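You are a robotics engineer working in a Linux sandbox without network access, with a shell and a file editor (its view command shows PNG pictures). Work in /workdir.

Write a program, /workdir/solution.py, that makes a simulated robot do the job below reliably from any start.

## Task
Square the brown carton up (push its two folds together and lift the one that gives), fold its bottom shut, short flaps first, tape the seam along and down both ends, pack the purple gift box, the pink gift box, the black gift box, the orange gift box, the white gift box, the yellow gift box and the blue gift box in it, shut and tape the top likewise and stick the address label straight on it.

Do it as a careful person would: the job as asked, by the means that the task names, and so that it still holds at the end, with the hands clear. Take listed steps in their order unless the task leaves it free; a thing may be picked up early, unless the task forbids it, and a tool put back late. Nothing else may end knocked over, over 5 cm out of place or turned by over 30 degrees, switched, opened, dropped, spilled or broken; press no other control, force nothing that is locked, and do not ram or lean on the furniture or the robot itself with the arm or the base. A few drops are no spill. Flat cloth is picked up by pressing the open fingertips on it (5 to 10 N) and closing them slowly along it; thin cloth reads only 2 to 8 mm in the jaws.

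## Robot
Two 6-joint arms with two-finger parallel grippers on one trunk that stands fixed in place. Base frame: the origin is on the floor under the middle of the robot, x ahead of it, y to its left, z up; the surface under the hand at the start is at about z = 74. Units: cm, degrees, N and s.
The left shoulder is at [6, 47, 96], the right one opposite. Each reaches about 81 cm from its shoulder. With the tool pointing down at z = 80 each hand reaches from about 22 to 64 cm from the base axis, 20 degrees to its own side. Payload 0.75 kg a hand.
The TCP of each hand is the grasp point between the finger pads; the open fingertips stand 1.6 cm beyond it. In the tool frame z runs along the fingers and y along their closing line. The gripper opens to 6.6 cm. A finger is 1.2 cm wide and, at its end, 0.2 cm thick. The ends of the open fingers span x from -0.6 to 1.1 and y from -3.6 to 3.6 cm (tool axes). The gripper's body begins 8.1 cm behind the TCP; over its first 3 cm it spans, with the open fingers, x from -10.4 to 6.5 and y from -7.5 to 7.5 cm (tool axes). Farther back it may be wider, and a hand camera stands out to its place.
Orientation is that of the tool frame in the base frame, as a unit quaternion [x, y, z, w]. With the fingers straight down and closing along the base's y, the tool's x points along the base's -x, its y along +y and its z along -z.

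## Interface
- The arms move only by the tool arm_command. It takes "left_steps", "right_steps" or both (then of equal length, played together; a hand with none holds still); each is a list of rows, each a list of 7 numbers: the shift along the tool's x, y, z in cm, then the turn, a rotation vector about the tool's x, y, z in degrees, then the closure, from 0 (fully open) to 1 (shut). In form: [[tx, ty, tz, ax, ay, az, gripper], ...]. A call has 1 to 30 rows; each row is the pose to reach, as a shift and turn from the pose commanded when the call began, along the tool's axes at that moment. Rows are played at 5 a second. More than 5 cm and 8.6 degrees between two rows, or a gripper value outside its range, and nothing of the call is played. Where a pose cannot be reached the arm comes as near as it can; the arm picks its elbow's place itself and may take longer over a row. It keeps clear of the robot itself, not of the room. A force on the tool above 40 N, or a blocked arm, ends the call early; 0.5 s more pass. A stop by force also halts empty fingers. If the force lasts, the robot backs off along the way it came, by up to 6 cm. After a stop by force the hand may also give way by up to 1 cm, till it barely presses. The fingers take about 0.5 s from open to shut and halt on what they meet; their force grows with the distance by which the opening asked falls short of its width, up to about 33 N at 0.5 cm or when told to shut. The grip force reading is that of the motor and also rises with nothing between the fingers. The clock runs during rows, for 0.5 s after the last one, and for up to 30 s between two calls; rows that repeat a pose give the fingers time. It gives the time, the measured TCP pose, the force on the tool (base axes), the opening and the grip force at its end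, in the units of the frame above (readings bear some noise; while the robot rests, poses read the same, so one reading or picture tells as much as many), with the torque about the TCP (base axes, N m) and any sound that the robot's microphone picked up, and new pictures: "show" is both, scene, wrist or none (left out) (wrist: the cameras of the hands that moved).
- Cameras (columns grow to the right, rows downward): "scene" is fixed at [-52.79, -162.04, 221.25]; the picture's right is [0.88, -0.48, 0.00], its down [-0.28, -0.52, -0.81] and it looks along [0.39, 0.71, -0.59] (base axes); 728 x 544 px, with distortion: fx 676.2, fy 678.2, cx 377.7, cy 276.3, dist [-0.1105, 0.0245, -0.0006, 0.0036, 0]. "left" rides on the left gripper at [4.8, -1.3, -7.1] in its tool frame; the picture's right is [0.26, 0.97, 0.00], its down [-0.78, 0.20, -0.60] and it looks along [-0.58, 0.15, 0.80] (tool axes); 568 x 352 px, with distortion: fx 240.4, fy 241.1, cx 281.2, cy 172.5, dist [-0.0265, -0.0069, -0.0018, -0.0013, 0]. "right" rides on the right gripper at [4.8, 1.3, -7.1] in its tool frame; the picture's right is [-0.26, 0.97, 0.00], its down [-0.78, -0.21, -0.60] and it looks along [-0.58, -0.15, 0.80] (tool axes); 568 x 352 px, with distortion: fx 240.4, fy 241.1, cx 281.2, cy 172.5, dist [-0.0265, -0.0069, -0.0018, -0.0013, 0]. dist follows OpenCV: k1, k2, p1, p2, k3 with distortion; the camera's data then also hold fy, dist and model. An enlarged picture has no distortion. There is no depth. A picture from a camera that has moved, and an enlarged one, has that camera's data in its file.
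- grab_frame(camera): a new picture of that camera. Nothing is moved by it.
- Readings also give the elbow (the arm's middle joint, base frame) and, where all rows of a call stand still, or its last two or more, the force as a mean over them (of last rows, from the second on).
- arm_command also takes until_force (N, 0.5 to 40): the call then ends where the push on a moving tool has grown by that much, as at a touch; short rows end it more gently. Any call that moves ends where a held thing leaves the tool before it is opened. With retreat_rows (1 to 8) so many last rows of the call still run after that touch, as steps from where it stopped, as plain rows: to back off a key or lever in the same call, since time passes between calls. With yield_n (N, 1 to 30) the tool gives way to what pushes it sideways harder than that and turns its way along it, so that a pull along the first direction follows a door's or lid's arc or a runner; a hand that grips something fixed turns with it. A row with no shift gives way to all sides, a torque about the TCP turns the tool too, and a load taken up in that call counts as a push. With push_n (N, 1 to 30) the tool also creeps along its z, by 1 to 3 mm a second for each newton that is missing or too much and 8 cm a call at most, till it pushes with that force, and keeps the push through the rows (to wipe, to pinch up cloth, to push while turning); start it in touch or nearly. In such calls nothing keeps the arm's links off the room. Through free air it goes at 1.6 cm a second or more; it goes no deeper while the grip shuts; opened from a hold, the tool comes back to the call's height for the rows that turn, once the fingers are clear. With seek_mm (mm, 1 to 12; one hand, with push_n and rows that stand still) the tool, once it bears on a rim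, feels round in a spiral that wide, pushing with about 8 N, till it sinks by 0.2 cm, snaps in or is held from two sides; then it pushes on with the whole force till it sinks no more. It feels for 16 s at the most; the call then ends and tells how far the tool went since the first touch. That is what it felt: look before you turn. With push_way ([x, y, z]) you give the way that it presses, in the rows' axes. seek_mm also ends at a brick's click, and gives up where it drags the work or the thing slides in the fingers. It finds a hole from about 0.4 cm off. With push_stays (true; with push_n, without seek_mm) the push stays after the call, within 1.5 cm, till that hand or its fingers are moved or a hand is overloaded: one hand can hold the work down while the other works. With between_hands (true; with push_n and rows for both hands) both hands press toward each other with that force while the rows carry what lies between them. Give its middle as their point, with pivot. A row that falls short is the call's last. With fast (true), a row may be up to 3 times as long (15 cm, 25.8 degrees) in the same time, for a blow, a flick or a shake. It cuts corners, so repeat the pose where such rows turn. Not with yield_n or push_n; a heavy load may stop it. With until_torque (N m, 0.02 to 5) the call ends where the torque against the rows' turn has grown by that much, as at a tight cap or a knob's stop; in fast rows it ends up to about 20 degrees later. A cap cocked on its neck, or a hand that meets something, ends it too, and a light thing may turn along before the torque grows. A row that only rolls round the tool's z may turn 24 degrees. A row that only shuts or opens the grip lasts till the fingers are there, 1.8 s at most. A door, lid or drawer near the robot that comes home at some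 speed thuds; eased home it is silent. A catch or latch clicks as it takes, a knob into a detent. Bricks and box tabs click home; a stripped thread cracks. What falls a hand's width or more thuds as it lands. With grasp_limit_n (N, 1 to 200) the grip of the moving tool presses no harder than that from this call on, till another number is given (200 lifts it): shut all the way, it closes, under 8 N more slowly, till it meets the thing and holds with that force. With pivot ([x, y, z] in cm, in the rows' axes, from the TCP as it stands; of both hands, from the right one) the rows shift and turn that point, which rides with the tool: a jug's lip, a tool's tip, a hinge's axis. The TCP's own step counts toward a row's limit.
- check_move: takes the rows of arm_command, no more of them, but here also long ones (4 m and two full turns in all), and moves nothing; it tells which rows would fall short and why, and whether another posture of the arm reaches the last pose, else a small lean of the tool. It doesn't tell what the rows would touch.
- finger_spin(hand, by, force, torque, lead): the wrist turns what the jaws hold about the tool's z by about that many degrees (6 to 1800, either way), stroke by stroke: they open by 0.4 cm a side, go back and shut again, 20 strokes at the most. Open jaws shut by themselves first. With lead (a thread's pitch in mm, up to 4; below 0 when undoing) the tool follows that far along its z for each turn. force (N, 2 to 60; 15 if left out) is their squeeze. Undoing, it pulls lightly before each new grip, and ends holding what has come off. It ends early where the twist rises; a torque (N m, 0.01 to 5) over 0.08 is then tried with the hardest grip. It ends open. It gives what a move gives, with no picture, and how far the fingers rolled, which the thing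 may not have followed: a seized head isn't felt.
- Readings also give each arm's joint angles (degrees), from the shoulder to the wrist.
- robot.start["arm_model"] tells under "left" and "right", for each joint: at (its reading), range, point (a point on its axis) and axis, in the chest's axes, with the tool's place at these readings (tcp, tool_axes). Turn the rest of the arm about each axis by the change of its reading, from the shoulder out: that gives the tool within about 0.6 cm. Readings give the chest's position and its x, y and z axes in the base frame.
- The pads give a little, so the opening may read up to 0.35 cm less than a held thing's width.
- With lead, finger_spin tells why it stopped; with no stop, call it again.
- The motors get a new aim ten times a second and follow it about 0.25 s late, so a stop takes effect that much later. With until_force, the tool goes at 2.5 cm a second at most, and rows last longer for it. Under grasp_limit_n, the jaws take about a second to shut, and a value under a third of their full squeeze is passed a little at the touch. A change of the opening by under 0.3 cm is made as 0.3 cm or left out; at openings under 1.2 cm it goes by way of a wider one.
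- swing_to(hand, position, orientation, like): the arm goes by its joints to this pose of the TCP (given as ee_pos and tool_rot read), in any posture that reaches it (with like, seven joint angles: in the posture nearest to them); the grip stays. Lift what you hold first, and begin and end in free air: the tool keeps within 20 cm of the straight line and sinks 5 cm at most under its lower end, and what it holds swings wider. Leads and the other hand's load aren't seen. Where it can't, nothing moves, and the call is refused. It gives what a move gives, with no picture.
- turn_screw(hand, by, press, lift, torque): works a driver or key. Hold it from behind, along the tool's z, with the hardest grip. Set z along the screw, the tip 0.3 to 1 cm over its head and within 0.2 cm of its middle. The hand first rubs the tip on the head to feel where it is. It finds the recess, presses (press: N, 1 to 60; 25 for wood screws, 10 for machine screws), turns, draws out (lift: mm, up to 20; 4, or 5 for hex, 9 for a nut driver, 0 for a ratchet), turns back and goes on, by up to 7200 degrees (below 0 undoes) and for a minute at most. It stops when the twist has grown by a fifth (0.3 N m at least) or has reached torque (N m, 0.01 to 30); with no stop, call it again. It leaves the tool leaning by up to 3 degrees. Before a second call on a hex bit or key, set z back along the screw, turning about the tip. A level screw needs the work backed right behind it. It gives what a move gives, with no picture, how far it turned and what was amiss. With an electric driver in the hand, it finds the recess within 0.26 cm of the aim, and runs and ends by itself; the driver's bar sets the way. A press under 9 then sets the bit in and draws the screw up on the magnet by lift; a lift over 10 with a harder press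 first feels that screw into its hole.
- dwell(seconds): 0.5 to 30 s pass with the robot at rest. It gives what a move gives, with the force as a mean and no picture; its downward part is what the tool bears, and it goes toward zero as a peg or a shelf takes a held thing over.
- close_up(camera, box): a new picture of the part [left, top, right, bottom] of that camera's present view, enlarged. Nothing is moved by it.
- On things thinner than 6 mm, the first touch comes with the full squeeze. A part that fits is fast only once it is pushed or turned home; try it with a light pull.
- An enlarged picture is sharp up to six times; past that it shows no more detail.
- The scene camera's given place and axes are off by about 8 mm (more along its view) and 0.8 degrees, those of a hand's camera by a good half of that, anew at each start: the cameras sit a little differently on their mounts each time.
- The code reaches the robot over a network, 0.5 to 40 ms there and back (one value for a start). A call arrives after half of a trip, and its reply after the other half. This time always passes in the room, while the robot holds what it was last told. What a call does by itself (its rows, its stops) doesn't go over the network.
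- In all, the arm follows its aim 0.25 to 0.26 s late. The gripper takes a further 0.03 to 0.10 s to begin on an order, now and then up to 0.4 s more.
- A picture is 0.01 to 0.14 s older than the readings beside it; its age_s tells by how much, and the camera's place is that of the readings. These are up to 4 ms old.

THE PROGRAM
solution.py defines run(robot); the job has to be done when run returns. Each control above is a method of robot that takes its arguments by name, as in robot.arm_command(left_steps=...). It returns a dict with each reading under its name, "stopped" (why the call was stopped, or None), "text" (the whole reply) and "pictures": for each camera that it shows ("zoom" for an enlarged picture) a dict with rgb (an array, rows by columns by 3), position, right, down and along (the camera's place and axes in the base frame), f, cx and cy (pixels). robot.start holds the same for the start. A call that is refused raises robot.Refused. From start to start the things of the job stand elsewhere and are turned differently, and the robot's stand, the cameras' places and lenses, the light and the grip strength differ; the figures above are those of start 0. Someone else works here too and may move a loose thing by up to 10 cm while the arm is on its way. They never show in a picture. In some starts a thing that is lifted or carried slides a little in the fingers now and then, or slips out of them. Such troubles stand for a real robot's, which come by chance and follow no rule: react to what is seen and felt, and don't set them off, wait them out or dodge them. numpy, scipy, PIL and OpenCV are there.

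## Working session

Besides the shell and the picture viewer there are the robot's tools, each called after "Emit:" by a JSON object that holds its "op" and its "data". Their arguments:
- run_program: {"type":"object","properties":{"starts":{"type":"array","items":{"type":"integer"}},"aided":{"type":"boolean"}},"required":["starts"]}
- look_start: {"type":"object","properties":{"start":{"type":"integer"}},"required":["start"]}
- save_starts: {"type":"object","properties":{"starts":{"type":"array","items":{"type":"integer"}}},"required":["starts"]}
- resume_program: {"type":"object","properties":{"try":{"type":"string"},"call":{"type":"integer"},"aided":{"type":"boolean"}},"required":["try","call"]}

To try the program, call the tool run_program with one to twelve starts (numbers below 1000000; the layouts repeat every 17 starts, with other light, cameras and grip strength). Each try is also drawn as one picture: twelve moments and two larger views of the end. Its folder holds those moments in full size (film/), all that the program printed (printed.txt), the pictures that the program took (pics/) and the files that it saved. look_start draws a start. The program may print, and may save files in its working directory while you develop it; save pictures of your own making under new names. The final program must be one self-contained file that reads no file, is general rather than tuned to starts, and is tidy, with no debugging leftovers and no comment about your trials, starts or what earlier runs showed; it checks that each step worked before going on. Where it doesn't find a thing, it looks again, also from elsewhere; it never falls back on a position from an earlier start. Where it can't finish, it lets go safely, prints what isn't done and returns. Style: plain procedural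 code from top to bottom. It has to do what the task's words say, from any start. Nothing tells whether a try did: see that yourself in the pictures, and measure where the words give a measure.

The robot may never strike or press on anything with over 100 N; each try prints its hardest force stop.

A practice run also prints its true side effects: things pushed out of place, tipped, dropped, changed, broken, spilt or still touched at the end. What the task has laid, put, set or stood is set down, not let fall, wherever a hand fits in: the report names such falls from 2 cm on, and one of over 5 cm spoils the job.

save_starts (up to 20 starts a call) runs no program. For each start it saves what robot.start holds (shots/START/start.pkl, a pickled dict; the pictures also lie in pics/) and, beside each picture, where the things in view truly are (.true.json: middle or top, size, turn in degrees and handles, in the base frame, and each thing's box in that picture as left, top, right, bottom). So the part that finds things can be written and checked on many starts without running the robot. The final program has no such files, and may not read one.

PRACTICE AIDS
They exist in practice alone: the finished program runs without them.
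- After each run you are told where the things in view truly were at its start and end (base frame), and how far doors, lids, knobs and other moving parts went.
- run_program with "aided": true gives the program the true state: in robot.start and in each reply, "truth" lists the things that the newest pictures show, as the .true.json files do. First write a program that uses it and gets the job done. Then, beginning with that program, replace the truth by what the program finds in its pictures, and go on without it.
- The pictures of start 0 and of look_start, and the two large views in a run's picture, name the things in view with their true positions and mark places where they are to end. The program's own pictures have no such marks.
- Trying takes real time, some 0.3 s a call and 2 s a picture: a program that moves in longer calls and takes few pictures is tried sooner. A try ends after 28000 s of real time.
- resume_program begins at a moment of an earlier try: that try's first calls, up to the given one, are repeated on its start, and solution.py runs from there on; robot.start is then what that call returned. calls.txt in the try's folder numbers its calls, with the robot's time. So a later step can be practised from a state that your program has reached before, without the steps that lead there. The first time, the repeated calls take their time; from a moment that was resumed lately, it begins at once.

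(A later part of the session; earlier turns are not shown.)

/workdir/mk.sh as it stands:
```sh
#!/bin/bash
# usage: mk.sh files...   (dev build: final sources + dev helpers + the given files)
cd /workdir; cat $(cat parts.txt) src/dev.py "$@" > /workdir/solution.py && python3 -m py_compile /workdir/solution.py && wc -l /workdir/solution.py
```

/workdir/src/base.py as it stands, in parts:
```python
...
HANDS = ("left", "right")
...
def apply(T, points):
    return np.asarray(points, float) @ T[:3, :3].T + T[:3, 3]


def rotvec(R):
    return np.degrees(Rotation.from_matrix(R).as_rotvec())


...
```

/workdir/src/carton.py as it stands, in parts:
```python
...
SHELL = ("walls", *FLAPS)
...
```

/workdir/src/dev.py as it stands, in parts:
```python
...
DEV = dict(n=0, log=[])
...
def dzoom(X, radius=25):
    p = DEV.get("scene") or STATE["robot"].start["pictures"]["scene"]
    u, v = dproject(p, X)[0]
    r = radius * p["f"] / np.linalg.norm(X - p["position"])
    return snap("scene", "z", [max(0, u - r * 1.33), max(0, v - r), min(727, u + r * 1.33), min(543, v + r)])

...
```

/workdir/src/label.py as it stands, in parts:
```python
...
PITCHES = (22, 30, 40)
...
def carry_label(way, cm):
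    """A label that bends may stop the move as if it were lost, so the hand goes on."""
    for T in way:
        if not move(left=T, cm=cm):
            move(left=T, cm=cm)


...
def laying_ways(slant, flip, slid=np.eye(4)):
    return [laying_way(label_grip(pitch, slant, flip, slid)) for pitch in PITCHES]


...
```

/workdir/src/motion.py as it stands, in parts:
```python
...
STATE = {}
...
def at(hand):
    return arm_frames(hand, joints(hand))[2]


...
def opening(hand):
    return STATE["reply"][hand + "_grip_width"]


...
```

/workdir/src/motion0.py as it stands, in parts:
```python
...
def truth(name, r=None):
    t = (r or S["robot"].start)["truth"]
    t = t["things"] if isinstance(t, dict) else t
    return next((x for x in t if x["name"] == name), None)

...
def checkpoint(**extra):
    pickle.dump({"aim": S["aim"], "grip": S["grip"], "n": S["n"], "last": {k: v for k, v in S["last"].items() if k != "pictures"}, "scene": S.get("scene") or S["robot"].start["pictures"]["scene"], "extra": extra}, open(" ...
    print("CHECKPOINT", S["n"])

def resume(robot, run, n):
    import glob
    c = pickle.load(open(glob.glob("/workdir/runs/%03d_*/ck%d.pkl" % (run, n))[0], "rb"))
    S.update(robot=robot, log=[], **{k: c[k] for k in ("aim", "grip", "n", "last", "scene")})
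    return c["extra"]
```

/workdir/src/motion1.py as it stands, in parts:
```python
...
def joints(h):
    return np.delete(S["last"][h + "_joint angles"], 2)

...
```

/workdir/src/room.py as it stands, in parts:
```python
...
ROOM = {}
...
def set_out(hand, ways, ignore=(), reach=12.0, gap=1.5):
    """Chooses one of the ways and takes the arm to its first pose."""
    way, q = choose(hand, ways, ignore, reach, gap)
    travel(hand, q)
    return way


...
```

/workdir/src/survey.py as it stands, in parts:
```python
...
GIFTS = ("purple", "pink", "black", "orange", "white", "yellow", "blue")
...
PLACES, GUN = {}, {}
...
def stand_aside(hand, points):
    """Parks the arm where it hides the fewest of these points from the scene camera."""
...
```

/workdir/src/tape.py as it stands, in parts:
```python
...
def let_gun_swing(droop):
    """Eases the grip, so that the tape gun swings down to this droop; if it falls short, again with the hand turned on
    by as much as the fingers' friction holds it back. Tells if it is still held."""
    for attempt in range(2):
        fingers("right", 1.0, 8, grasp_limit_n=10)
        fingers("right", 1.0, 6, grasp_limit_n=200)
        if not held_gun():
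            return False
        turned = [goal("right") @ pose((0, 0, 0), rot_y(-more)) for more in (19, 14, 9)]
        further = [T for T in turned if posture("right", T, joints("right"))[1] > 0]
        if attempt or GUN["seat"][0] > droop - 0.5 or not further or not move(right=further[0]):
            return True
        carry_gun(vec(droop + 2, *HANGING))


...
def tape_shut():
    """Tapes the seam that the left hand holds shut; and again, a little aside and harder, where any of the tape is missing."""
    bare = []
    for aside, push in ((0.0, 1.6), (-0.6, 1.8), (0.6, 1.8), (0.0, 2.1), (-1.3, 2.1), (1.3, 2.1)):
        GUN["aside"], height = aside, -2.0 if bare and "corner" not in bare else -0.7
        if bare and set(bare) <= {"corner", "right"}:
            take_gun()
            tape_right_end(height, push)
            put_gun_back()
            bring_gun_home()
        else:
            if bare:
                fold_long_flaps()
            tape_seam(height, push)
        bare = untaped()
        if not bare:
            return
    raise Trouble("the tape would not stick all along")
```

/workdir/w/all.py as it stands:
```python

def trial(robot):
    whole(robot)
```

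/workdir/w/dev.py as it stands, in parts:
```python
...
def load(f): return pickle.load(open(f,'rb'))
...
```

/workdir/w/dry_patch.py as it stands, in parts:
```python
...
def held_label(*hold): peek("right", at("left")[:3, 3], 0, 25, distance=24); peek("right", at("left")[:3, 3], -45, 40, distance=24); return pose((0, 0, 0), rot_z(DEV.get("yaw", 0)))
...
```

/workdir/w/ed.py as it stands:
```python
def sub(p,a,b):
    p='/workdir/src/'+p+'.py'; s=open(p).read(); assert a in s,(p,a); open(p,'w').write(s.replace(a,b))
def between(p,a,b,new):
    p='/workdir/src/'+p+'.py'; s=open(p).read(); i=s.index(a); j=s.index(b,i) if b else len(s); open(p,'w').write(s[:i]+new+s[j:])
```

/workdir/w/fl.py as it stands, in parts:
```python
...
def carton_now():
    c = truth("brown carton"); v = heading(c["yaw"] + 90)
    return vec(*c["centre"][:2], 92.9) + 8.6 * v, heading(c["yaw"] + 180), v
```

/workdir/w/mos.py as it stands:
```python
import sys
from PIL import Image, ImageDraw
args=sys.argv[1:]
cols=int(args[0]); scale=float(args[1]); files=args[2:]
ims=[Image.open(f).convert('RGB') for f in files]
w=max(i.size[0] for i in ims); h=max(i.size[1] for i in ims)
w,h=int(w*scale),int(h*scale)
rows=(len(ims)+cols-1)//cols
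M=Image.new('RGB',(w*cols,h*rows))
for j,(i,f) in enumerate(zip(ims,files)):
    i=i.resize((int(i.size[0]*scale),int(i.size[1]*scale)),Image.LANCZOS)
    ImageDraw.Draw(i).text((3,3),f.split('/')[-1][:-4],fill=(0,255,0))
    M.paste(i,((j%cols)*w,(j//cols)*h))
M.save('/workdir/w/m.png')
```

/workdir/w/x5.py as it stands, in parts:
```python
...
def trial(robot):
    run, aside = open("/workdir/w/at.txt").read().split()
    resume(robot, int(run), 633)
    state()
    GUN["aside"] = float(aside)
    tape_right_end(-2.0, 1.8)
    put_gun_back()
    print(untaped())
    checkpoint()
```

```bash
cd /workdir && cat src/label.py src/main.py; sed 's/ *$//' runs/152_start417/printed.txt | tail; tail -60 runs/152_start417/calls.txt | cut -c1-200
```

```text
# ---------------------------------------------------------------- the label

# Its frame: at the end that the feeder offers, with x along it.
LABEL, NIP, LABEL_Y = vec(11.4, 7.6), 1.5, 3.7
PITCHES = (22, 30, 40)


def label_solids(L, bends):
    """The label in thirds, each bent down from the one before."""
    solids = []
    for bend in bends:
        L = L @ pose((0, 0, 0), rot_y(bend))
        solids.append(block(L, (0, -LABEL[1] / 2, 0), (LABEL[0] / 3, LABEL[1] / 2, 0.02)))
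        L = L @ pose((LABEL[0] / 3, 0, 0))
    return solids


def label_grip(pitch, slant, flip, slid=np.eye(4)):
    """The tool's pose on the label, which it bends down by `pitch` without twisting it."""
    return pose(NIP * X, rot_y(pitch)) @ inv(slid) @ put(TIP, (0, 0, 0), tool_axes(heading(slant), flip * UP))


def unprinted(view, point):
    """The view without the dark print of a label at this point."""
    kernel = cv2.getStructuringElement(cv2.MORPH_ELLIPSE, (2 * int(0.45 * scale_at(view, point)) + 1,) * 2)
    return dict(view, tone=cv2.morphologyEx(view["tone"], cv2.MORPH_CLOSE, kernel))


def offered_label(pulled=0.0, aside=0.0, yaw=0.0, bend=0.0):
    """The label on the feeder, drawn out so far: its solids, and its frame."""
    far = flat_pose(*PLACES["feeder"]) @ pose((aside, 3.1 - pulled, 7.5), rot_z(yaw - 90))
    solids = label_solids(far, (0, bend * np.clip(pulled / 3.8, 0, 1), bend))
    return solids, pose(solids[-1][0, 1:3].mean(0), far[:3, :3] @ rot_z(180))


def find_label():
    """Looks how far the label has come out of the feeder."""
    point, views = apply(offered_label()[1], (2, 0, 0)), []
    for bearing, tilt in ((0, 20), (50, 40), (-50, 40)):
        views += [peek("left", point, bearing, tilt, distance=24), zoom(point, 14)]
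        fits = [fit_edges(views, lambda x: offered_label(*x)[0], (pulled, 0, 0, bend), (1, 0.7, 5, 8), (16, 10, 6, 4, 3, 2))
                for pulled in np.arange(0, 7, 1.5) for bend in (3, 20)]
        numbers, _, share = max(fits, key=lambda fit: fit[2])
        print("offered", numbers.round(1), round(share, 2))
        if share > 0.4:
            return numbers
    raise Trouble("the label is lost")


def peeling_way(G, lie):
    L = offered_label(*lie)[1]
    back = shifted(L @ G, -4 * unit((L @ G)[:3, 2] * (1, 1, 0)))
    pull = [L @ pose((x, 0, z)) @ G for x, z in ((min(lie[0] - 6, -1), 1), (lie[0] - 10.5, 4), (lie[0] - 9, 12))]
    return [shifted(back, 5 * UP), back, L @ G] + pull


def laying_way(G):
    """The label's far end lands first, and the fingers come down on an arc about it."""
    reach = LABEL[0] - NIP
    places = [vec(LABEL[0] / 2 - NIP - reach * np.cos(angle), LABEL_Y, TOP + reach * np.sin(angle))
              for angle in np.radians((42, 32, 24, 16, 9, 5))]
    return [carton_now() @ pose(place) @ G for place in [places[0] + 3 * UP] + places]


def carry_label(way, cm):
    """A label that bends may stop the move as if it were lost, so the hand goes on."""
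    for T in way:
        if not move(left=T, cm=cm):
            move(left=T, cm=cm)


def held_label(slant, flip):
    """How the label has slid and turned in the left fingers, as the cameras show it; None if they hold none."""
    nip = at("left") @ inv(label_grip(0, slant, flip)) @ pose(NIP * X)
    slid = lambda x: pose((x[0], x[1], 0), rot_z(x[2]))
    model = lambda x: label_solids(nip @ slid(x) @ pose((-NIP, 0, x[5]), rot_x(x[6])), (x[3], x[4], x[4] / 2))
    starts = [(out, 0, yaw, droop, 12, 0, 0) for yaw in (0, -12, 12, -25, 25, -38, 38) for out, droop in ((0, 0), (1.1, 0), (1.1, 25))]
    middle, views = apply(nip, (4.2, 0, -1)), []
    for count, (bearing, tilt) in enumerate(((0, 25), (-45, 40), (40, 45))):
        views += [unprinted(view, middle) for view in (peek("right", middle, bearing, tilt, distance=24), zoom(middle, 14))]
        if count:
            fits = [fit_edges(views, model, start, (0.7, 0.7, 7, 5, 8, 0.4, 4), (16, 10, 6, 4, 3, 2)) for start in starts]
            numbers, _, share = max(fits, key=lambda fit: fit[2] - abs(fit[0][2]) / 600)
            print("label", numbers.round(1), round(share, 2))
            if share > 0.38 - 0.06 * (count - 1):
                return slid(numbers[:3] * (1, 1, abs(numbers[2]) > 2.5))
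    return None


def laying_ways(slant, flip, slid=np.eye(4)):
    return [laying_way(label_grip(pitch, slant, flip, slid)) for pitch in PITCHES]


def take_label():
    """Peels the label off the feeder and brings it over the carton. Gives the left hand's ways to lay it straight."""
    holds, lie = [(slant, flip) for slant in (0, -20, 20, -35, 35, -50, 50) for flip in (1, -1)], np.zeros(4)
    for attempt in range(6):
        fingers("left", 0.6)
        stand_aside("right", carton_now()[None, :3, 3])
        styles = [(pitch, *hold) for hold in holds if rate("left", laying_ways(*hold), SHELL)[0] > 0.3 for pitch in PITCHES]
        merit, number, _, q = rate("left", [peeling_way(label_grip(*style), lie) for style in styles], ["feeder"], reach=8, gap=1.0)
        if merit < -0.3:
            break
        G, hold = label_grip(*styles[number]), styles[number][1:]
        print("style", styles[number], round(merit, 2))
        travel("left", q)
        if not (lie.any() or still_there("left", "feeder", [look("left"), zoom(vec(*PLACES["feeder"][:2], TABLE + 6), 14)])):
            continue
        way = peeling_way(G, lie)
        move(left=way[1])
        move(left=way[2], cm=1.0)
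        fingers("left", 1.0, 5, grasp_limit_n=200)
        carry_label(way[3:], 1.2)
        STATE["left"]["held"] = np.array([(*apply(inv(label_grip(0, *hold)), (x, y, -0.15 * x)), 2.0) for x in (4, 9) for y in (-2.5, 2.5)])
        set_out("left", laying_ways(*hold), SHELL)
        STATE["left"]["held"] = np.zeros((0, 4))
        slid = held_label(*hold)
        if slid is not None:
            return laying_ways(*hold, slid)
        lie = find_label()
    raise Trouble("could not peel the label off")


def dab(axes, x, y, depth=0.8):
    """The way of the shut right hand onto a place of the label."""
    return [carton_now() @ put(TIP, (x, LABEL_Y + y, TOP + z), axes) for z in (3, 1, -depth)]


def press_label(axes, places):
    for x, y in places:
        way = dab(axes, x, y)
        move(right=way[:2])
        move(right=way[2], cm=0.7, hold=2)
        move(right=way[0])


def label_lies():
    """Looks whether the label lies flat and straight on the carton's top."""
    views = inspect()
    C = carton_now() @ pose((0, LABEL_Y, TOP + 0.05), rot_z(180))
    model = lambda x: label_solids(C @ pose((x[0], x[1], 0), rot_z(x[2])) @ pose((-LABEL[0] / 2, 0, 0)), (0, 0, -x[3]))
    views = [unprinted(view, C[:3, 3]) for view in views + [peek("left", C[:3, 3], 40, 45, distance=22)]]
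    fits = [fit_edges(views, model, (x, y, yaw, 0), (1, 1, 5, 10), (12, 8, 5, 3, 2)) for x, y, _ in disc(1.5, 1.5) for yaw in (0, -15, 15)]
    numbers, _, share = max(fits, key=lambda fit: fit[2])
    print("lies", numbers.round(1), round(share, 2))
    return share > 0.27 and abs(numbers[2]) < 10 and numbers[3] < 11


def stick_label():
    """Lays the label on the far half of the top, has the right hand keep it there while the left lets go, and presses it on."""
    ways = take_label()
    stand_aside("right", carton_now()[None, :3, 3])
    carry_label(set_out("left", ways, SHELL)[1:], 0.7)
    fingers("right", 1.0)
    options = [tool_axes(lean(unit(Y - 0.4 * X), slope), flip * X) for slope in (25, 35, 45) for flip in (1, -1)]
    ways = [[shifted(dab(axes, 3.8, 0)[0], 3 * UP)] + dab(axes, 3.8, 2.6) + dab(axes, 0, 0) for axes in options]
    axes = carton_now()[:3, :3].T @ set_out("right", ways, SHELL)[0][:3, :3]
    press_label(axes, [(3.8, 0)])
    move(right=dab(axes, 0, 0), cm=0.8)
    fingers("left", 0.85)
    move(left=[shifted(goal("left"), rise * UP - back * inward("lefthand")) for back, rise in ((3.5, 0.7), (12, 9))], cm=1.0)
    move(right=dab(axes, 0, 0)[0])
    for attempt in range(2):
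        press_label(axes, [(x, y) for x in (-3.8, 0, 3.8) for y in (0, -2.6, 2.6)])
        move(right=shifted(goal("right"), 6 * UP))
        if label_lies():
            return
        set_out("right", [dab(axes, 0, 0)[:1]])
    raise Trouble("the label does not lie flat and straight")


# ---------------------------------------------------------------- the job

STEPS = (("find the things", survey), ("make room for the carton", lay_ready), ("square the carton up", square),
         ("stand it up", stand_up), ("fold its short bottom flaps", crease_short_flaps), ("fold its long bottom flaps", fold_long_flaps),
         ("tape its bottom", tape_shut), ("turn it over", tip_over), ("stand it on its bottom", stand_up),
         ("pack the gift boxes", pack_all), ("shut its top", fold_top_flaps), ("tape its top", tape_shut),
         ("stick the label on", stick_label))


def put_down(hand):
    """Sets down what the hand still holds, and opens it."""
    if hand == "right" and "gun" not in PLACES and "home" in GUN:
        return put_gun_back()
    if STATE[hand]["gift"]:
        name, K = STATE[hand]["gift"]
        PLACES[name] = vec(*at(hand)[:2, 3], 0)
        spot_ = free_spots(hand, name, [])[0]
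        set_gift(hand, name, K, flat_pose(*spot_[:2], bearing_of(spot_ - SHOULDER[hand])), ways_down)
    let_go(hand, min(STATE[hand]["grip"], 0.5), 6.0 * (at(hand)[2, 3] < TABLE + 22))


def clear_away():
    """Leaves both hands empty and away from the work."""
    for hand in HANDS:
        for action in (put_down, lambda hand: stand_aside(hand, workplace()[None] * (1, 1, 0) + TABLE * UP)):
            try:
                action(hand)
            except Exception as trouble:
                print("While clearing the %s hand: %s" % (hand, trouble))


def run(robot):
    begin(robot)
    mount_cameras()
    furnish()
    for done, (_, step) in enumerate(STEPS):
        try:
            step()
        except Exception as trouble:
            print("Stopped: %s. Not done: %s." % (trouble, "; ".join(words for words, _ in STEPS[done:])))
            break
    clear_away()
583 878.7 s grab_frame
584 878.7 s close_up
585 881.3 s swing_to
586 882.4 s swing_to
587 883.9 s arm_command
588 885.0 s arm_command
589 885.9 s arm_command
590 886.9 s arm_command
591 887.8 s arm_command
592 888.5 s arm_command
593 890.0 s arm_command
594 891.7 s swing_to
595 892.6 s arm_command
596 894.1 s arm_command
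597 895.1 s arm_command
598 897.8 s arm_command
599 898.9 s arm_command
600 902.6 s arm_command
601 903.6 s arm_command
602 904.7 s arm_command
603 906.2 s arm_command
604 907.1 s arm_command
605 908.1 s arm_command
606 909.6 s arm_command
607 910.5 s arm_command
608 911.6 s arm_command
609 913.1 s arm_command
610 914.3 s arm_command
611 915.4 s arm_command
612 916.9 s arm_command
613 917.8 s arm_command
614 918.8 s arm_command
615 920.3 s arm_command
616 921.2 s arm_command
617 922.3 s arm_command
618 923.8 s arm_command
619 925.0 s arm_command
620 926.1 s arm_command
621 927.6 s arm_command
622 928.5 s arm_command
623 929.6 s arm_command
624 931.2 s arm_command
625 932.2 s arm_command
626 933.3 s arm_command
627 934.8 s arm_command
628 936.0 s arm_command
629 936.9 s arm_command
630 939.4 s swing_to
631 939.4 s grab_frame
632 941.3 s swing_to
633 941.3 s grab_frame
634 941.3 s close_up
635 943.4 s swing_to
636 943.4 s grab_frame
637 945.3 s arm_command
638 946.4 s arm_command
639 948.1 s swing_to
640 949.4 s arm_command
641 950.1 s arm_command
642 951.5 s swing_to
```

```bash
cd /workdir && ls runs/152_start417 runs/153_start417 | head -30; sed -n '545,586p' runs/152_start417/calls.txt | cut -c1-100 | tr '\n' ';'; echo; sed 's/ *$//' runs/153_start417/printed.txt | tail -12
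```

```text
runs/152_start417:
calls.txt
film.png
printed.txt
solution.py

runs/153_start417:
S000.pkl
S000.png
S003.pkl
S003.png
calls.txt
ck123.pkl
ck139.pkl
ck153.pkl
ck166.pkl
ck252.pkl
ck266.pkl
ck281.pkl
ck42.pkl
ck455.pkl
ck484.pkl
ck567.pkl
ck641.pkl
ck93.pkl
film
film.png
l008.pkl
l008.png
l010.pkl
545 831.5 s grab_frame;546 831.6 s close_up;547 833.3 s swing_to;548 834.3 s swing_to;549 835.5 s swing_to;550 836.9 s arm_command;551 841.6 s arm_command;552 843.5 s arm_command;553 844.9 s arm_command;554 844.9 s grab_frame;555 844.9 s close_up;556 846.3 s swing_to;557 846.4 s grab_frame;558 850.4 s swing_to;559 850.4 s grab_frame;560 850.4 s close_up;561 852.9 s swing_to;562 852.9 s grab_frame;563 855.3 s arm_command;564 857.0 s swing_to;565 859.6 s swing_to;566 859.6 s grab_frame;567 859.6 s close_up;568 860.7 s arm_command;569 862.0 s arm_command;570 863.7 s arm_command;571 865.4 s arm_command;572 867.0 s arm_command;573 868.9 s arm_command;574 870.4 s swing_to;575 871.7 s swing_to;576 872.8 s swing_to;577 874.3 s swing_to;578 875.3 s swing_to;579 877.1 s swing_to;580 877.1 s grab_frame;581 877.1 s close_up;582 878.7 s swing_to;583 878.7 s grab_frame;584 878.7 s close_up;585 881.3 s swing_to;586 882.4 s swing_to;
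   press 12.0 -5.9 [1.5 0.9 0.5] 2.29
gun [143.6   1.1   1.5  -0.6  -0. ] 0.2 0.62
inspect [ 37.6  -3.4 -49.9  -2.5  88.2  88.1  98.4 101.6] [np.float64(0.57)]
tape {'left': True, 'right': True, 'top': np.True_}
== 10 tape_shut t=869 CHECKPOINT 567
style (30, -20, 1) 0.98
label [ 0.  -0.1  1.3 -1.8 15.  -0.2  0.7] 0.47
inspect [ 38.8  -2.2 -49.   -2.1  88.8  89.3  98.6 101.5] [np.float64(0.61)]
lies [ 0.3 -0.3  0.6  5.5] 0.54
== 11 stick_label t=961 CHECKPOINT 641
ALL DONE
```

View /workdir/runs/152_start417/film.png

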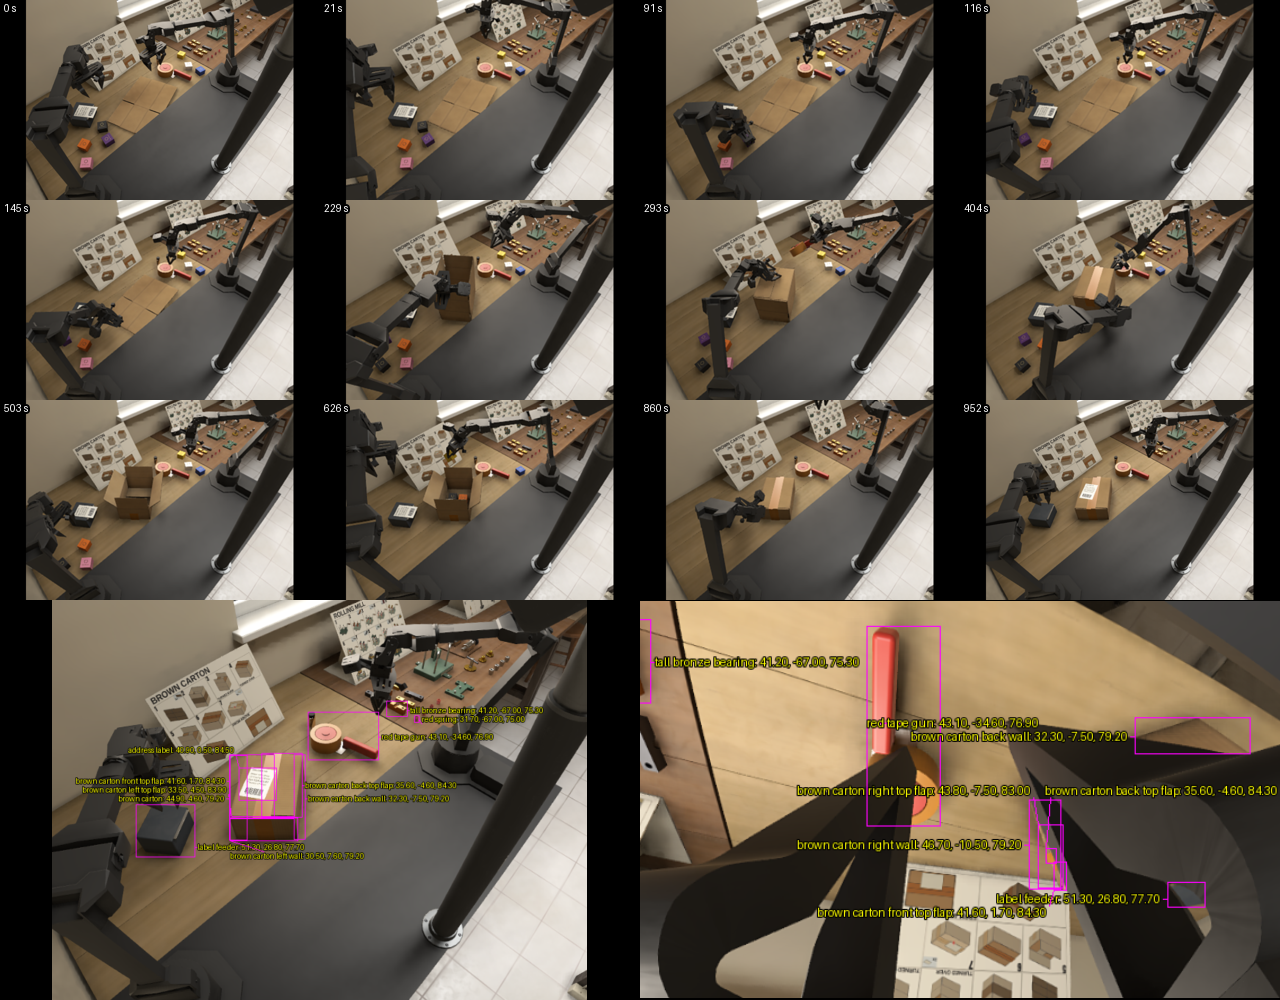

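```bash
cd /workdir && python3 - <<'EOF'
import sys; sys.path.insert(0,'/workdir/w')
from ed import *
sub('tape',"((0.0, 1.6), (-0.6, 1.8), (0.6, 1.8), (0.0, 2.1), (-1.3, 2.1), (1.3, 2.1))","((0.0, 1.6), (0.8, 1.8), (-0.6, 1.8), (1.5, 2.0), (-1.3, 2.1), (0.0, 2.1))")
sub('tape',"for more in (19, 14, 9)]","for more in (13, 9)]")
EOF
cat > w/x6.py <<'EOF'

def lab(tag):
    dzoom(apply(carton_now(), (0, 0, 8)), 20)
    t = truth("address label"); c = truth("brown carton")
    print("  ", DEV["n"], tag, "label", t and (t["centre"], t.get("yaw"), t.get("tilt")), "carton", c and c["yaw"], "left", at("left")[:3, 3].round(1), opening("left"))

def trial(robot):
    resume(robot, 153, 567)
    STATE["reply"] = robot.start
    DEV["n"] = 584
    for name in GIFTS: PLACES.pop(name, None); ROOM.pop(name, None)
    for h in HANDS:
        STATE[h].update(grip=1.0 if h == "left" else 0.0, q=joints(h), goal=at(h), aim=at(h), busy=False)
    lab("start")
    holds = [(slant, flip) for slant in (0, -20, 20, -35, 35, -50, 50) for flip in (1, -1)]
    opts = sorted((np.linalg.norm(rotvec(at("left")[:3, :3] @ way[0][:3, :3].T)), hold, p) for hold in holds for p, way in zip(PITCHES, laying_ways(*hold)))
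    print(opts[:3]); hold = opts[0][1]
    slid = held_label(*hold)
    lab("looked")
    ways = laying_ways(*hold, slid)
    stand_aside("right", carton_now()[None, :3, 3])
    for T in set_out("left", ways, SHELL)[1:]:
        carry_label([T], 0.7); lab("lay")
    checkpoint()
EOF
./mk.sh w/all.py w/x6.py
```

```text
2831 /workdir/solution.py
```

Emit:
{"op": "resume_program", "data": {"try": "152_start417", "call": 584, "aided": true}}

```text
start 417: the program ran to its end; ended at 894 s after 22 calls; force stops 0; side effects: order label is still touched; order carton left is still touched; picture: runs/159_start417/film.png
truly, at the start (base frame, cm): brown carton middle [31.7, 3.4, 74.2], turned -70.0 degrees; purple gift box middle [29.1, 25.8, 75.9], turned -6.0 degrees; brown carton inside top [27.5, 1.9, 82.8], turned -70.0 degrees; pink gift box middle [25.9, 41.0, 75.9], turned -132.0 degrees; black gift box middle [37.9, 23.2, 75.9], turned -122.0 degrees; orange gift box middle [35.4, 36.3, 75.9], turned 116.0 degrees; white gift box middle [36.6, -48.9, 75.9], turned -130.0 degrees; yellow gift box middle [48.9, -55.7, 75.9], turned 14.0 degrees; blue gift box middle [27.3, -50.7, 75.9], turned 168.0 degrees; address label middle [49.3, 25.2, 81.5], turned -53.0 degrees; brown carton back wall middle [37.5, -12.6, 75.2], turned to 178.0 degrees (shut 90.0, open 0.0); brown carton back bottom flap middle [28.7, -15.8, 75.2], turned to 0.0 degrees (shut 90.0, open 0.0); brown carton back top flap middle [46.3, -9.4, 75.2], turned to 0.0 degrees (shut 90.0, open 0.0); brown carton front bottom flap middle [22.9, 0.2, 74.2], turned to 0.0 degrees (shut 90.0, open 0.0); brown carton left top flap middle [38.9, 9.8, 74.9], turned to 0.0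 degrees (shut 90.0, open 0.0); label feeder middle [51.3, 26.8, 77.7], turned -53.0 degrees
truly, at the end (base frame, cm): brown carton middle [44.2, 3.2, 79.2], turned -51.0 degrees; purple gift box middle [37.3, 3.5, 76.6], turned 127.0 degrees; brown carton inside top [37.5, -2.3, 74.8], turned -51.0 degrees; pink gift box middle [32.1, -0.5, 76.6], turned 131.0 degrees; black gift box middle [41.6, -2.6, 76.5], turned -139.0 degrees; orange gift box middle [36.5, -6.3, 76.5], turned 131.0 degrees; address label middle [41.3, -0.8, 85.2], turned -139.0 degrees; brown carton front top flap middle [40.9, 0.4, 84.3], turned to 90.0 degrees (shut 90.0, open 0.0); brown carton left top flap middle [32.8, 3.6, 83.9], turned to 89.9 degrees (shut 90.0, open 0.0); brown carton back top flap middle [34.5, -5.6, 84.3], turned to 90.2 degrees (shut 90.0, open 0.0); brown carton left wall middle [30.0, 6.8, 79.2], turned to 87.8 degrees (shut 90.0, open 0.0); brown carton left bottom flap middle [32.8, 3.6, 74.5], turned to 89.7 degrees (shut 90.0, open 0.0); brown carton right top flap middle [42.7, -8.8, 82.9], turned to 103.1 degrees (shut 90.0, open 0.0); brown carton back wall middle [31.2, -8.3, 79.2], turned to 92.2 degrees (shut 90.0, open 0.0); brown carton right wall middle [45.4, -12.0, 79.2], turned to 87.8 degrees (shut 90.0, open 0.0); label feeder middle [51.3, 26.7, 77.7], turned -53.0 degrees
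truly, parts that move: brown carton back wall turns from 90 (shut) to 0 (open) degrees: 178 at the start, 45 to 178 on the way, 92.2 at the end; brown carton back bottom flap turns from 90 (shut) to 0 (open) degrees: 0 at the start, -4.9 to 90.6 on the way, 90 at the end; brown carton back top flap turns from 90 (shut) to 0 (open) degrees: 0 at the start, -79.8 to 90.6 on the way, 90.2 at the end; brown carton front bottom flap turns from 90 (shut) to 0 (open) degrees: 0 at the start, -1.1 to 90.6 on the way, 90 at the end; brown carton left top flap turns from 90 (shut) to 0 (open) degrees: 0 at the start, 0 to 100.2 on the way, 89.9 at the end; brown carton left wall turns from 90 (shut) to 0 (open) degrees: 2 at the start, 2 to 135 on the way, 87.8 at the end; brown carton left bottom flap turns from 90 (shut) to 0 (open) degrees: 0 at the start, 0 to 162.6 on the way, 89.7 at the end; brown carton front top flap turns from 90 (shut) to 0 (open) degrees: 0 at the start, -79.3 to 90.3 on the way, 90 at the end
```

```bash
cd /workdir; cat runs/159_start417/printed.txt | sed 's/ *$//'; ls runs/159_start417 | tr '\n' ' '
```

```text
   585 start label ([41.5, -1.7, 91.3], -140.0, 37) carton -50.0 left [38.   2.  94.6] 0.0
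[(np.float64(0.9484323204866164), (-20, 1), 22), (np.float64(7.980106997135166), (-20, 1), 30), (np.float64(14.204864501699456), (-35, 1), 22)]
label [-0.  -0.1  0.8 -2.  15.4  0.1  0.5] 0.5
   592 looked label ([41.5, -1.6, 91.2], -140.0, 37) carton -50.0 left [37.9  2.  94.5] 0.0
   596 lay label ([42.3, -2.0, 88.3], -140.0, 37) carton -50.0 left [38.8  1.6 91.6] 0.0
   598 lay label ([41.8, -1.5, 87.3], -140.0, 32) carton -50.0 left [38.1  2.3 90.3] 0.0
   600 lay label ([41.5, -1.1, 86.7], -139.0, 25) carton -50.0 left [37.6  2.9 89.2] 0.0
   602 lay label ([41.5, -1.0, 86.1], -139.0, 17) carton -50.0 left [37.4  3.2 87.9] 0.0
   604 lay label ([41.4, -0.9, 85.7], -139.0, 12) carton -50.0 left [37.3  3.3 87. ] 0.0
   606 lay label ([41.3, -0.8, 85.2], -139.0, 1) carton -51.0 left [37.2  3.5 86.1] 0.0
CHECKPOINT 606

calls.txt ck606.pkl film film.png log.pkl pics printed.txt r587.pkl r587.png r590.pkl r590.png solution.py z585.pkl z585.png z588.pkl z588.png z591.pkl z591.png z592.pkl z592.png z596.pkl z596.png z598.pkl z598.png z600.pkl z600.png z602.pkl z602.png z604.pkl z604.png z606.pkl z606.png 
```

```bash
cd /workdir && ls runs/159_start417/pics | tr '\n' ' ' | cut -c1-600; python3 - <<'EOF'
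import pickle
for n in (585,592,596,600,604,606):
    p=pickle.load(open('/workdir/runs/159_start417/z%d.pkl'%n,'rb'))
    t=p['truth']; t=t['things'] if isinstance(t,dict) else t
    print(n,[(x['name'],x.get('centre'),x.get('yaw')) for x in t if x['name'] in('brown carton','address label')])
EOF
python3 w/mos.py 3 0.6 runs/159_start417/z585.png runs/159_start417/z596.png runs/159_start417/z600.png runs/159_start417/z602.png runs/159_start417/z604.png runs/159_start417/z606.png
```

```text
632_zoom.json 632_zoom.png 633_zoom.json 633_zoom.png 635_right.json 635_right.png 636_zoom.json 636_zoom.png 638_right.json 638_right.png 639_zoom.json 639_zoom.png 640_zoom.json 640_zoom.png 644_zoom.json 644_zoom.png 646_zoom.json 646_zoom.png 648_zoom.json 648_zoom.png 650_zoom.json 650_zoom.png 652_zoom.json 652_zoom.png 654_zoom.json 654_zoom.png 
585 [('brown carton', [44.1, 3.4, 79.2], -50.0), ('address label', [41.5, -1.7, 91.3], -140.0)]
592 [('brown carton', [44.1, 3.4, 79.2], -50.0), ('address label', [41.5, -1.6, 91.2], -140.0)]
596 [('brown carton', [44.1, 3.4, 79.2], -50.0), ('address label', [42.3, -2.0, 88.3], -140.0)]
600 [('brown carton', [44.1, 3.4, 79.2], -50.0), ('address label', [41.5, -1.1, 86.7], -139.0)]
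604 [('brown carton', [44.1, 3.4, 79.2], -50.0), ('address label', [41.4, -0.9, 85.7], -139.0)]
606 [('brown carton', [44.2, 3.2, 79.2], -51.0), ('address label', [41.3, -0.8, 85.2], -139.0)]
```

View /workdir/w/m.png

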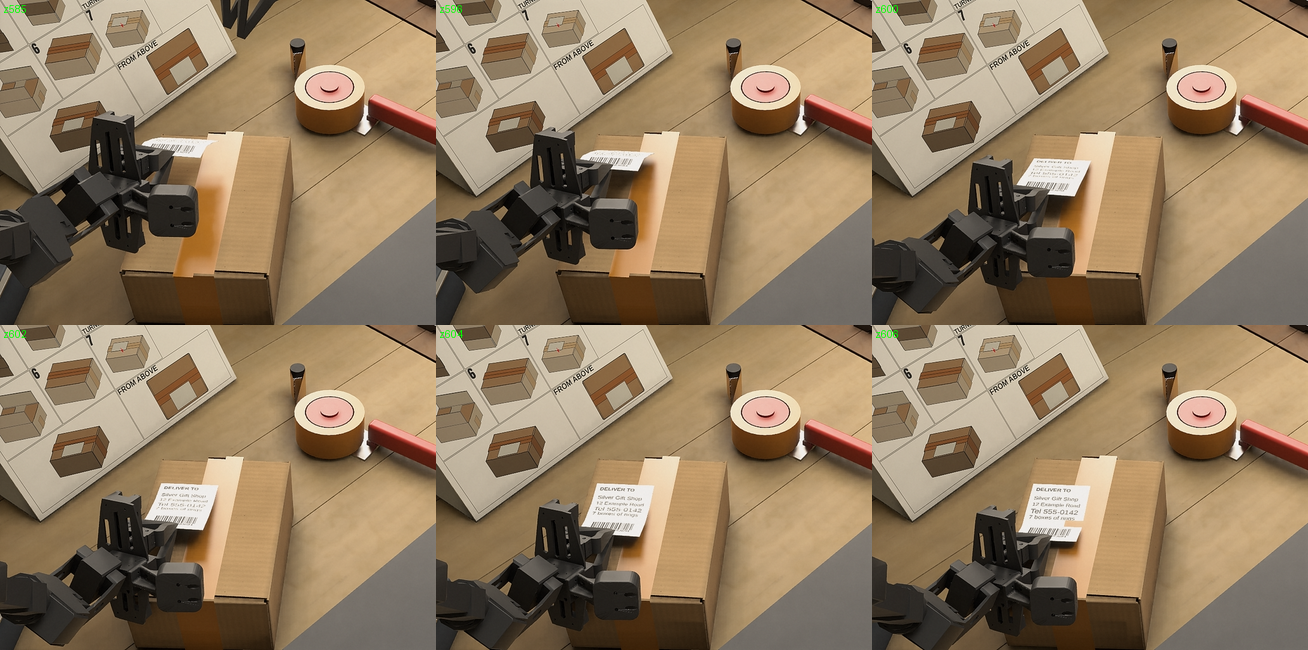

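```bash
cd /workdir && cat w/ov.py | head -60; grep -n "def fit_edges" -A62 src/vision.py; ls w/*.py | tr '\n' ' '
```

```text
"""ov.py RUNDIR 'model code' names... : overlay of solids on saved views -> w/m.png"""
import sys,pickle,numpy as np,cv2
sys.path.insert(0,'/workdir'); import solution as S
def load(d,name):
    p=pickle.load(open('/workdir/runs/%s/%s.pkl'%(d,name),'rb')); c=p['cal']
    S.STATE['reply']={}
    for h in S.HANDS:
        S.STATE[h]=dict(offsets=c['offsets'][h],held=c['held'][h],busy=False,load=None)
        S.STATE['reply'][h+'_joint angles']=np.insert(p['q'][h],2,0); S.STATE['reply'][h+'_grip_width']=p['w'][h]
    for dd,k in ((S.MOUNT,'mount'),(S.SHOULDER,'shoulder'),(S.PLACES,'places'),(S.ROOM,'room'),(S.CARTON,'carton'),(S.GUN,'gun')): dd.clear(); dd.update(c[k])
    v=S._view_of(p,dict(l='left',r='right').get(name[0])); v['file']=name; v['truth']=p.get('truth'); return v
def draw(v,solids,others=()):
    im=v['rgb'].copy(); c=S.corners_of(solids); m=S.edge_marks(solids,v,5,others); pts=S.marked(c,m); px,seen=S.sight(v,pts)
    for p in px[seen]: cv2.circle(im,(int(round(p[0])),int(round(p[1]))),1,(0,255,0),-1)
    cv2.putText(im,v['file'],(4,16),0,0.6,(255,255,0),2); return im
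def sheet(ims,cols,h=300):
    ims=[cv2.resize(i,(int(i.shape[1]*h/i.shape[0]),h),interpolation=cv2.INTER_AREA) for i in ims]; w=max(i.shape[1] for i in ims)
    ims=[np.pad(i,((0,0),(0,w-i.shape[1]),(0,0))) for i in ims]; ims+=[ims[0]*0]*(-len(ims)%cols)
    cv2.imwrite('/workdir/w/m.png',np.vstack([np.hstack(ims[k:k+cols]) for k in range(0,len(ims),cols)])[...,::-1])
158:def fit_edges(views, model, start, spread, reaches=(8, 5, 3, 2), spacing=7, others=(), ties=list):
159-    """Moves the numbers of a model till its edges lie on those in the views. `model` gives the solids, and may move the
160-    views' cameras; `ties` gives further misses. Returns the numbers, their standard errors and the share of the marks
161-    that found an edge."""
162-    x, spread = np.array(start, float), np.asarray(spread, float)
163-    eyes = [view["eye"] for view in views]
164-    for reach in reaches:
165-        solids, found = model(x), []
166-        corners = corners_of(solids)
167-        for view, eye in zip(views, eyes):
168-            placed = dict(view, eye=eye)
169-            marks = edge_marks(solids, placed, spacing, others)
170-            seen = sight(placed, marked(corners, marks))[1]
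171-            if seen.any():
172-                marks = marks[0][seen], marks[1][seen]
173-                found.append((view, marks, *match_edges(placed, corners, marks, reach)))
174-        if not found:
175-            return x, spread, 0.0
176-
177-        def misses(numbers):
178-            moved = corners_of(model(numbers))
179-            return np.concatenate([((project(view, marked(moved, marks)) - pixels) * normals).sum(1)
180-                                   for view, marks, pixels, normals, _ in found] + [ties()])
181-
182-        trust = np.concatenate([item[4] for item in found] + [np.ones(len(ties()))])
183-        widths = np.geomspace(max(reach, 3 * np.median(np.abs(misses(x)))), max(0.7, reach / 5), 7)
184-        x, errors, left = improve(misses, x, start, spread, trust, widths)
185-        model(x)
186-        eyes = [view["eye"] for view in views]
187-    return x, errors, np.mean((np.abs(left) < 1.2) & (trust > 0.3))
188-
189-
190-def edge_maps(tone, slack):
191-    """How strong an edge there is within `slack` pixels, from 0 to 255, for each of eight directions across it."""
192-    dx, dy = (cv2.Sobel(cv2.GaussianBlur(tone, (0, 0), 0.6), -1, *order) / 8 for order in ((1, 0), (0, 1)))
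193-    xx, xy, yy = (np.einsum("ijk,ijk->ij", a, b) for a, b in ((dx, dx), (dx, dy), (dy, dy)))
194-    across = [np.sqrt(np.abs(xx * c * c + 2 * xy * c * s + yy * s * s))
195-              for c, s, _ in (heading(22.5 * k).tolist() for k in range(8))]
196-    clear = (np.maximum(across[k] - 1.5 * across[k - 4] - 0.03, 0) for k in range(8))
197-    kernel = cv2.getStructuringElement(cv2.MORPH_ELLIPSE, (2 * slack + 1,) * 2)
198-    return np.array([cv2.GaussianBlur(cv2.dilate((255 * c / (c + 0.15)).astype(np.uint8), kernel), (0, 0), 0.5 * slack + 0.3)
199-                     for c in clear])
200-
201-
202-def sectors_of(along):
203-    return np.round(np.arctan2(along[:, 0], -along[:, 1]) / np.pi * 8).astype(int) % 8
204-
205-
206-def scale_at(view, point):
207-    """Pixels to a centimetre at this point."""
208-    return view["focal"][0] / max(5.0, (point - view["eye"][:3, 3]) @ view["eye"][:3, 2])
209-
210-
211-def edge_scores(view, maps, solids, moves, spacing, others):
212-    """For each of these shifts of the solids, the summed strength of the picture's edges at theirs; and the number of marks."""
213-    corners = corners_of(solids)
214-    marks = edge_marks(solids, view, spacing, others)
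215-    points = marked(corners, marks)
216-    sectors = sectors_of(project(view, marked(corners, marks, 0.01)) - project(view, points))
217-    pixels, seen = sight(view, (points + moves[:, None]).reshape(-1, 3))
218-    columns, rows = np.round(pixels).astype(int).T
219-    strengths = maps[np.tile(sectors, len(moves)), rows, columns] / 255
220-    return ((strengths - 0.2) * seen).reshape(len(moves), -1).sum(1), len(points)
w/act.py w/act2.py w/act3.py w/all.py w/ck.py w/d1.py w/d2.py w/d3.py w/dev.py w/dry.py w/dry_patch.py w/e1.py w/e10.py w/e11.py w/e12.py w/e13.py w/e14.py w/e141.py w/e142.py w/e143.py w/e15.py w/e16.py w/e17.py w/e18.py w/e19.py w/e2.py w/e20.py w/e21.py w/e22.py w/e23.py w/e24.py w/e25.py w/e26.py w/e27.py w/e28.py w/e29.py w/e3.py w/e30.py w/e31.py w/e32.py w/e33.py w/e34.py w/e35.py w/e36.py w/e37.py w/e38.py w/e39.py w/e4.py w/e40.py w/e41.py w/e42.py w/e43.py w/e44.py w/e45.py w/e46.py w/e47.py w/e48.py w/e49.py w/e5.py w/e50.py w/e51.py w/e52.py w/e53.py w/e54.py w/e55.py w/e56.py w/e57.py w/e58.py w/e59.py w/e6.py w/e60.py w/e61.py w/e62.py w/e63.py w/e64.py w/e65.py w/e66.py w/e67.py w/e68.py w/e69.py w/e7.py w/e70.py w/e71.py w/e72.py w/e73.py w/e74.py w/e75.py w/e76.py w/e77.py w/e8.py w/e9.py w/ed.py w/endeval.py w/ends.py w/endset.py w/film.py w/fin.py w/fl.py w/g1.py w/g2.py w/g3.py w/g4.py w/g5.py w/gun.py w/lab1.py w/lab2.py w/lab3.py w/label_old.py w/lay.py w/lg.py w/maps.py w/mklay.py w/mos.py w/motion_old.py w/o334.py w/o407.py w/off.py w/ov.py w/p.py w/s138.py w/seats.py w/setup_before_vblock.py w/setup_vblock.py w/slope.py w/st2.py w/st3.py w/strokes.py w/survey_old.py w/t1.py w/t10.py w/t11.py w/t12.py w/t13.py w/t14.py w/t15.py w/t16.py w/t2.py w/t20.py w/t21.py w/t3.py w/t4.py w/t5.py w/t50.py w/t6.py w/t7.py w/t8.py w/t9.py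 w/tapecmp.py w/truths.py w/up.py w/v1.py w/v10.py w/v11.py w/v12.py w/v13.py w/v14.py w/v2.py w/v3.py w/v4.py w/v5.py w/v6.py w/v7.py w/v8.py w/v9.py w/vision_old.py w/wall.py w/x1.py w/x2.py w/x3.py w/x4.py w/x5.py w/x6.py 
```

```bash
cd /workdir && cat w/lab3.py; nproc; grep -h "^label \|^lies " runs/1[3-5]*/printed.txt | paste - - | cut -c1-140 | tail -70
```

```text
import sys,glob,os,re,time; sys.path.insert(0,'/workdir/w'); from ov import *
np.set_printoptions(precision=1,suppress=True,linewidth=200)
for d in sys.argv[1:]:
    fs=sorted((int(os.path.basename(f)[1:-4]),os.path.basename(f)[:-4]) for f in glob.glob('runs/%s/[lrz][0-9]*.pkl'%d))
    if not any(l.startswith('lies') for l in open('runs/%s/printed.txt'%d)): continue
    views=[load(d,n) for k,n in fs[-4:]]
    S.inspect=lambda: views[:3]; S.peek=lambda *a,**k: views[3]
    print(d,[l.strip() for l in open('runs/%s/printed.txt'%d) if l.startswith('lies')][-1],end=' -> '); S.label_lies()
2
label [ 0.2 -0.3 -0.2 -0.3 13.3  0.3 -0.2] 0.66	lies [ 0.5 -0.2 -0.3  5.7] 0.49
label [-0.6 -0.1 -2.6 -1.2  8.6  0.   1.8] 0.63	lies [ -1.8   0.9 -11.1   5.8] 0.53
lies [ -1.7   0.9 -10.5   7.3] 0.59	label [-0.2 -0.1 -0.2  0.5 12.6 -0.  -0.2] 0.63
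lies [0.2 0.1 0.  5.5] 0.57	label [ 0.  -1.2 -0.3  0.  13.1  0.5  1. ] 0.58
lies [ 1.2 -0.8 -0.  17.7] 0.49	lies [ 0.4 -0.8  0.3  5.4] 0.56
label [-0.2 -0.5 -2.9 -0.  10.5  0.4  0.6] 0.58	lies [ 0.  -0.4 -5.   0.2] 0.52
label [ 0.   0.   0.9  1.  13.5 -0.   1.3] 0.67	lies [ 0.3  0.1 -0.2  5.5] 0.51
label [ 0.4 -0.6 -0.9  0.1 11.  -0.1  0.9] 0.85	lies [ 1.6  1.  -1.2  5.7] 0.63
label [-0.2  0.   1.2  1.  14.3  0.1  1.4] 0.7	lies [ 0.5  0.1 -0.   7. ] 0.57
label [-0.   0.1 -5.9  0.5 17.2 -0.1 -1.9] 0.39	lies [-0.  -1.2  0.6  3.6] 0.4
label [-0.4 -0.2 -1.1 -1.2 11.9  0.3  0.3] 0.58	lies [0.2 0.  0.3 6.3] 0.38
label [ 0.3 -0.1  0.4 -0.3 12.6  0.3  0. ] 0.51	lies [ 0.4 -0.2  0.5  5. ] 0.53
label [-0.3  0.1 -0.3  0.2 12.5  0.2  0.3] 0.46	lies [0.5 0.2 0.2 5.1] 0.51
label [ 0.1  1.4 -6.4 -0.2 11.8  0.4 -0.6] 0.53	lies [ 0.2 -0.2  0.8  4.2] 0.53
label [-0.6 -0.  -0.6 -1.5 11.6  0.3  0.5] 0.54	lies [0.2 0.1 0.7 5.4] 0.4
label [ 0.4 -0.4 -0.3  0.4 13.1  0.1  0.4] 0.46	lies [ 0.5 -0.1 -0.8  5.4] 0.43
label [ 0.   0.2 -0.4  1.9 11.4 -0.   1.3] 0.48	lies [0.3 0.2 0.6 4.8] 0.43
label [-0.  -0.1  2.2 -0.  12.5 -0.1  0.1] 0.46	lies [ 0.  -0.5  2.8  4.8] 0.54
label [-0.4 -0.2  0.2 -0.8 12.7  0.2  0. ] 0.51	lies [ 0.2 -0.2  0.8  4.4] 0.5
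label [ 0.1 -0.3  0.2  2.1 11.4  0.4  0.1] 0.46	lies [ 0.7 -0.2 -0.8  5.5] 0.49
label [ 0.  -0.3  2.  -0.5 15.3  0.3  0.6] 0.67	lies [ 0.1 -0.5  1.6  1.9] 0.45
label [ 0.1 -0.5  0.4 -9.9 24.2  0.1 -0.2] 0.41	lies [ 0.  -0.5 -0.8 -0.2] 0.4
label [-0.2 -0.1 -0.1 -0.3 13.3  0.1  0.4] 0.58	lies [-0.  -0.   0.3  4.8] 0.49
label [ 0.1  0.  -0.8  1.7 10.2  0.2  0.5] 0.42	lies [ 0.  -0.1 -0.1 -2.2] 0.39
label [-0.3 -0.1 -2.4 -4.8 13.6 -0.4  4.1] 0.37	label [-0.  -0.1 -1.2 -0.4 12.4 -0.4  3.8] 0.34
lies [-0.2 -0.  -0.1 -1.6] 0.36	label [ 0.2  0.1  0.6  0.6 11.6  0.1  0.1] 0.4
lies [ 0.2 -0.   0.5  5.4] 0.43	label [-0.2 -0.2  0.1  4.9  6.5  0.6 -0.3] 0.51
lies [ 0.  -0.2  0.8  4.9] 0.46	label [ 0.2 -0.1 -0.1  3.3  9.5  0.3  0.5] 0.52
lies [ 0.5 -0.1 -0.2  6. ] 0.54	label [-0.2 -0.3 -0.1  0.2 12.5  0.3 -0. ] 0.55
lies [ 0.5 -0.3 -0.1  5.6] 0.54	label [ 0.  -0.3 -1.4  0.4 12.4  0.3 -0.1] 0.46
lies [ 0.4 -0.5  0.4  3.4] 0.48	label [ 0.3 -0.1  0.1  1.  12.2  0.5 -0. ] 0.5
lies [0.5 0.  0.2 0.5] 0.43	label [ 0.  -0.  -0.  -0.3 12.8  0.1  0.9] 0.52
lies [0.1 0.1 0.2 5.8] 0.46	label [-0.3 -0.1 -0.4 -0.2 13.1  0.3  0.1] 0.52
lies [ 0.2 -0.1  0.4  4.8] 0.56	label [-0.   0.1 -0.4 -0.2 12.4 -0.1  0.8] 0.51
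lies [0.4 0.3 0.1 5.1] 0.48	label [ 0.  -0.   0.8 -0.2 10.9 -0.  -0.5] 0.48
lies [-0.3 -0.2  1.8 -3.3] 0.39	label [-0.5 -0.3  0.1 -0.3 13.4  0.   0.4] 0.51
lies [ 0.3 -0.2  0.4  5. ] 0.49	label [ 0.5 -0.1 -0.8  0.2 13.   0.1 -0.1] 0.56
lies [0.7 0.1 0.2 4. ] 0.54	label [ 0.1 -0.1 -0.4  0.7 12.8  0.2  0.6] 0.56
lies [0.5 0.1 0.2 5.2] 0.51	label [ 0.1 -0.4  1.   1.8 12.3  0.2  0.9] 0.56
lies [-0.1 -0.5  0.1  2.6] 0.48	label [-0.  -0.1 -0.4  1.2 11.7  0.4  0.2] 0.47
lies [ 0.4 -0.2  0.2  5. ] 0.51	label [ 0.2 -0.5 -0.8  1.6 11.3  0.2  0. ] 0.5
lies [ 0.4 -0.4  0.5  3.1] 0.46	label [ 0.2 -0.2  0.   0.9 11.3  0.3  0.1] 0.42
lies [ 0.5 -0.1  0.9  3.9] 0.53	label [ 0.2  0.  -0.2  0.3 12.3  0.1 -0.2] 0.33
label [ 0.2  0.1 -0.3  0.7 11.9  0.1  0.4] 0.33	lies [ 0.1  0.  -0.4  1.2] 0.37
label [ 0.  -0.1  1.3 -1.8 15.  -0.2  0.7] 0.47	lies [ 0.3 -0.3  0.6  5.5] 0.54
label [-0.  -0.1  0.8 -2.  15.4  0.1  0.5] 0.5	
```

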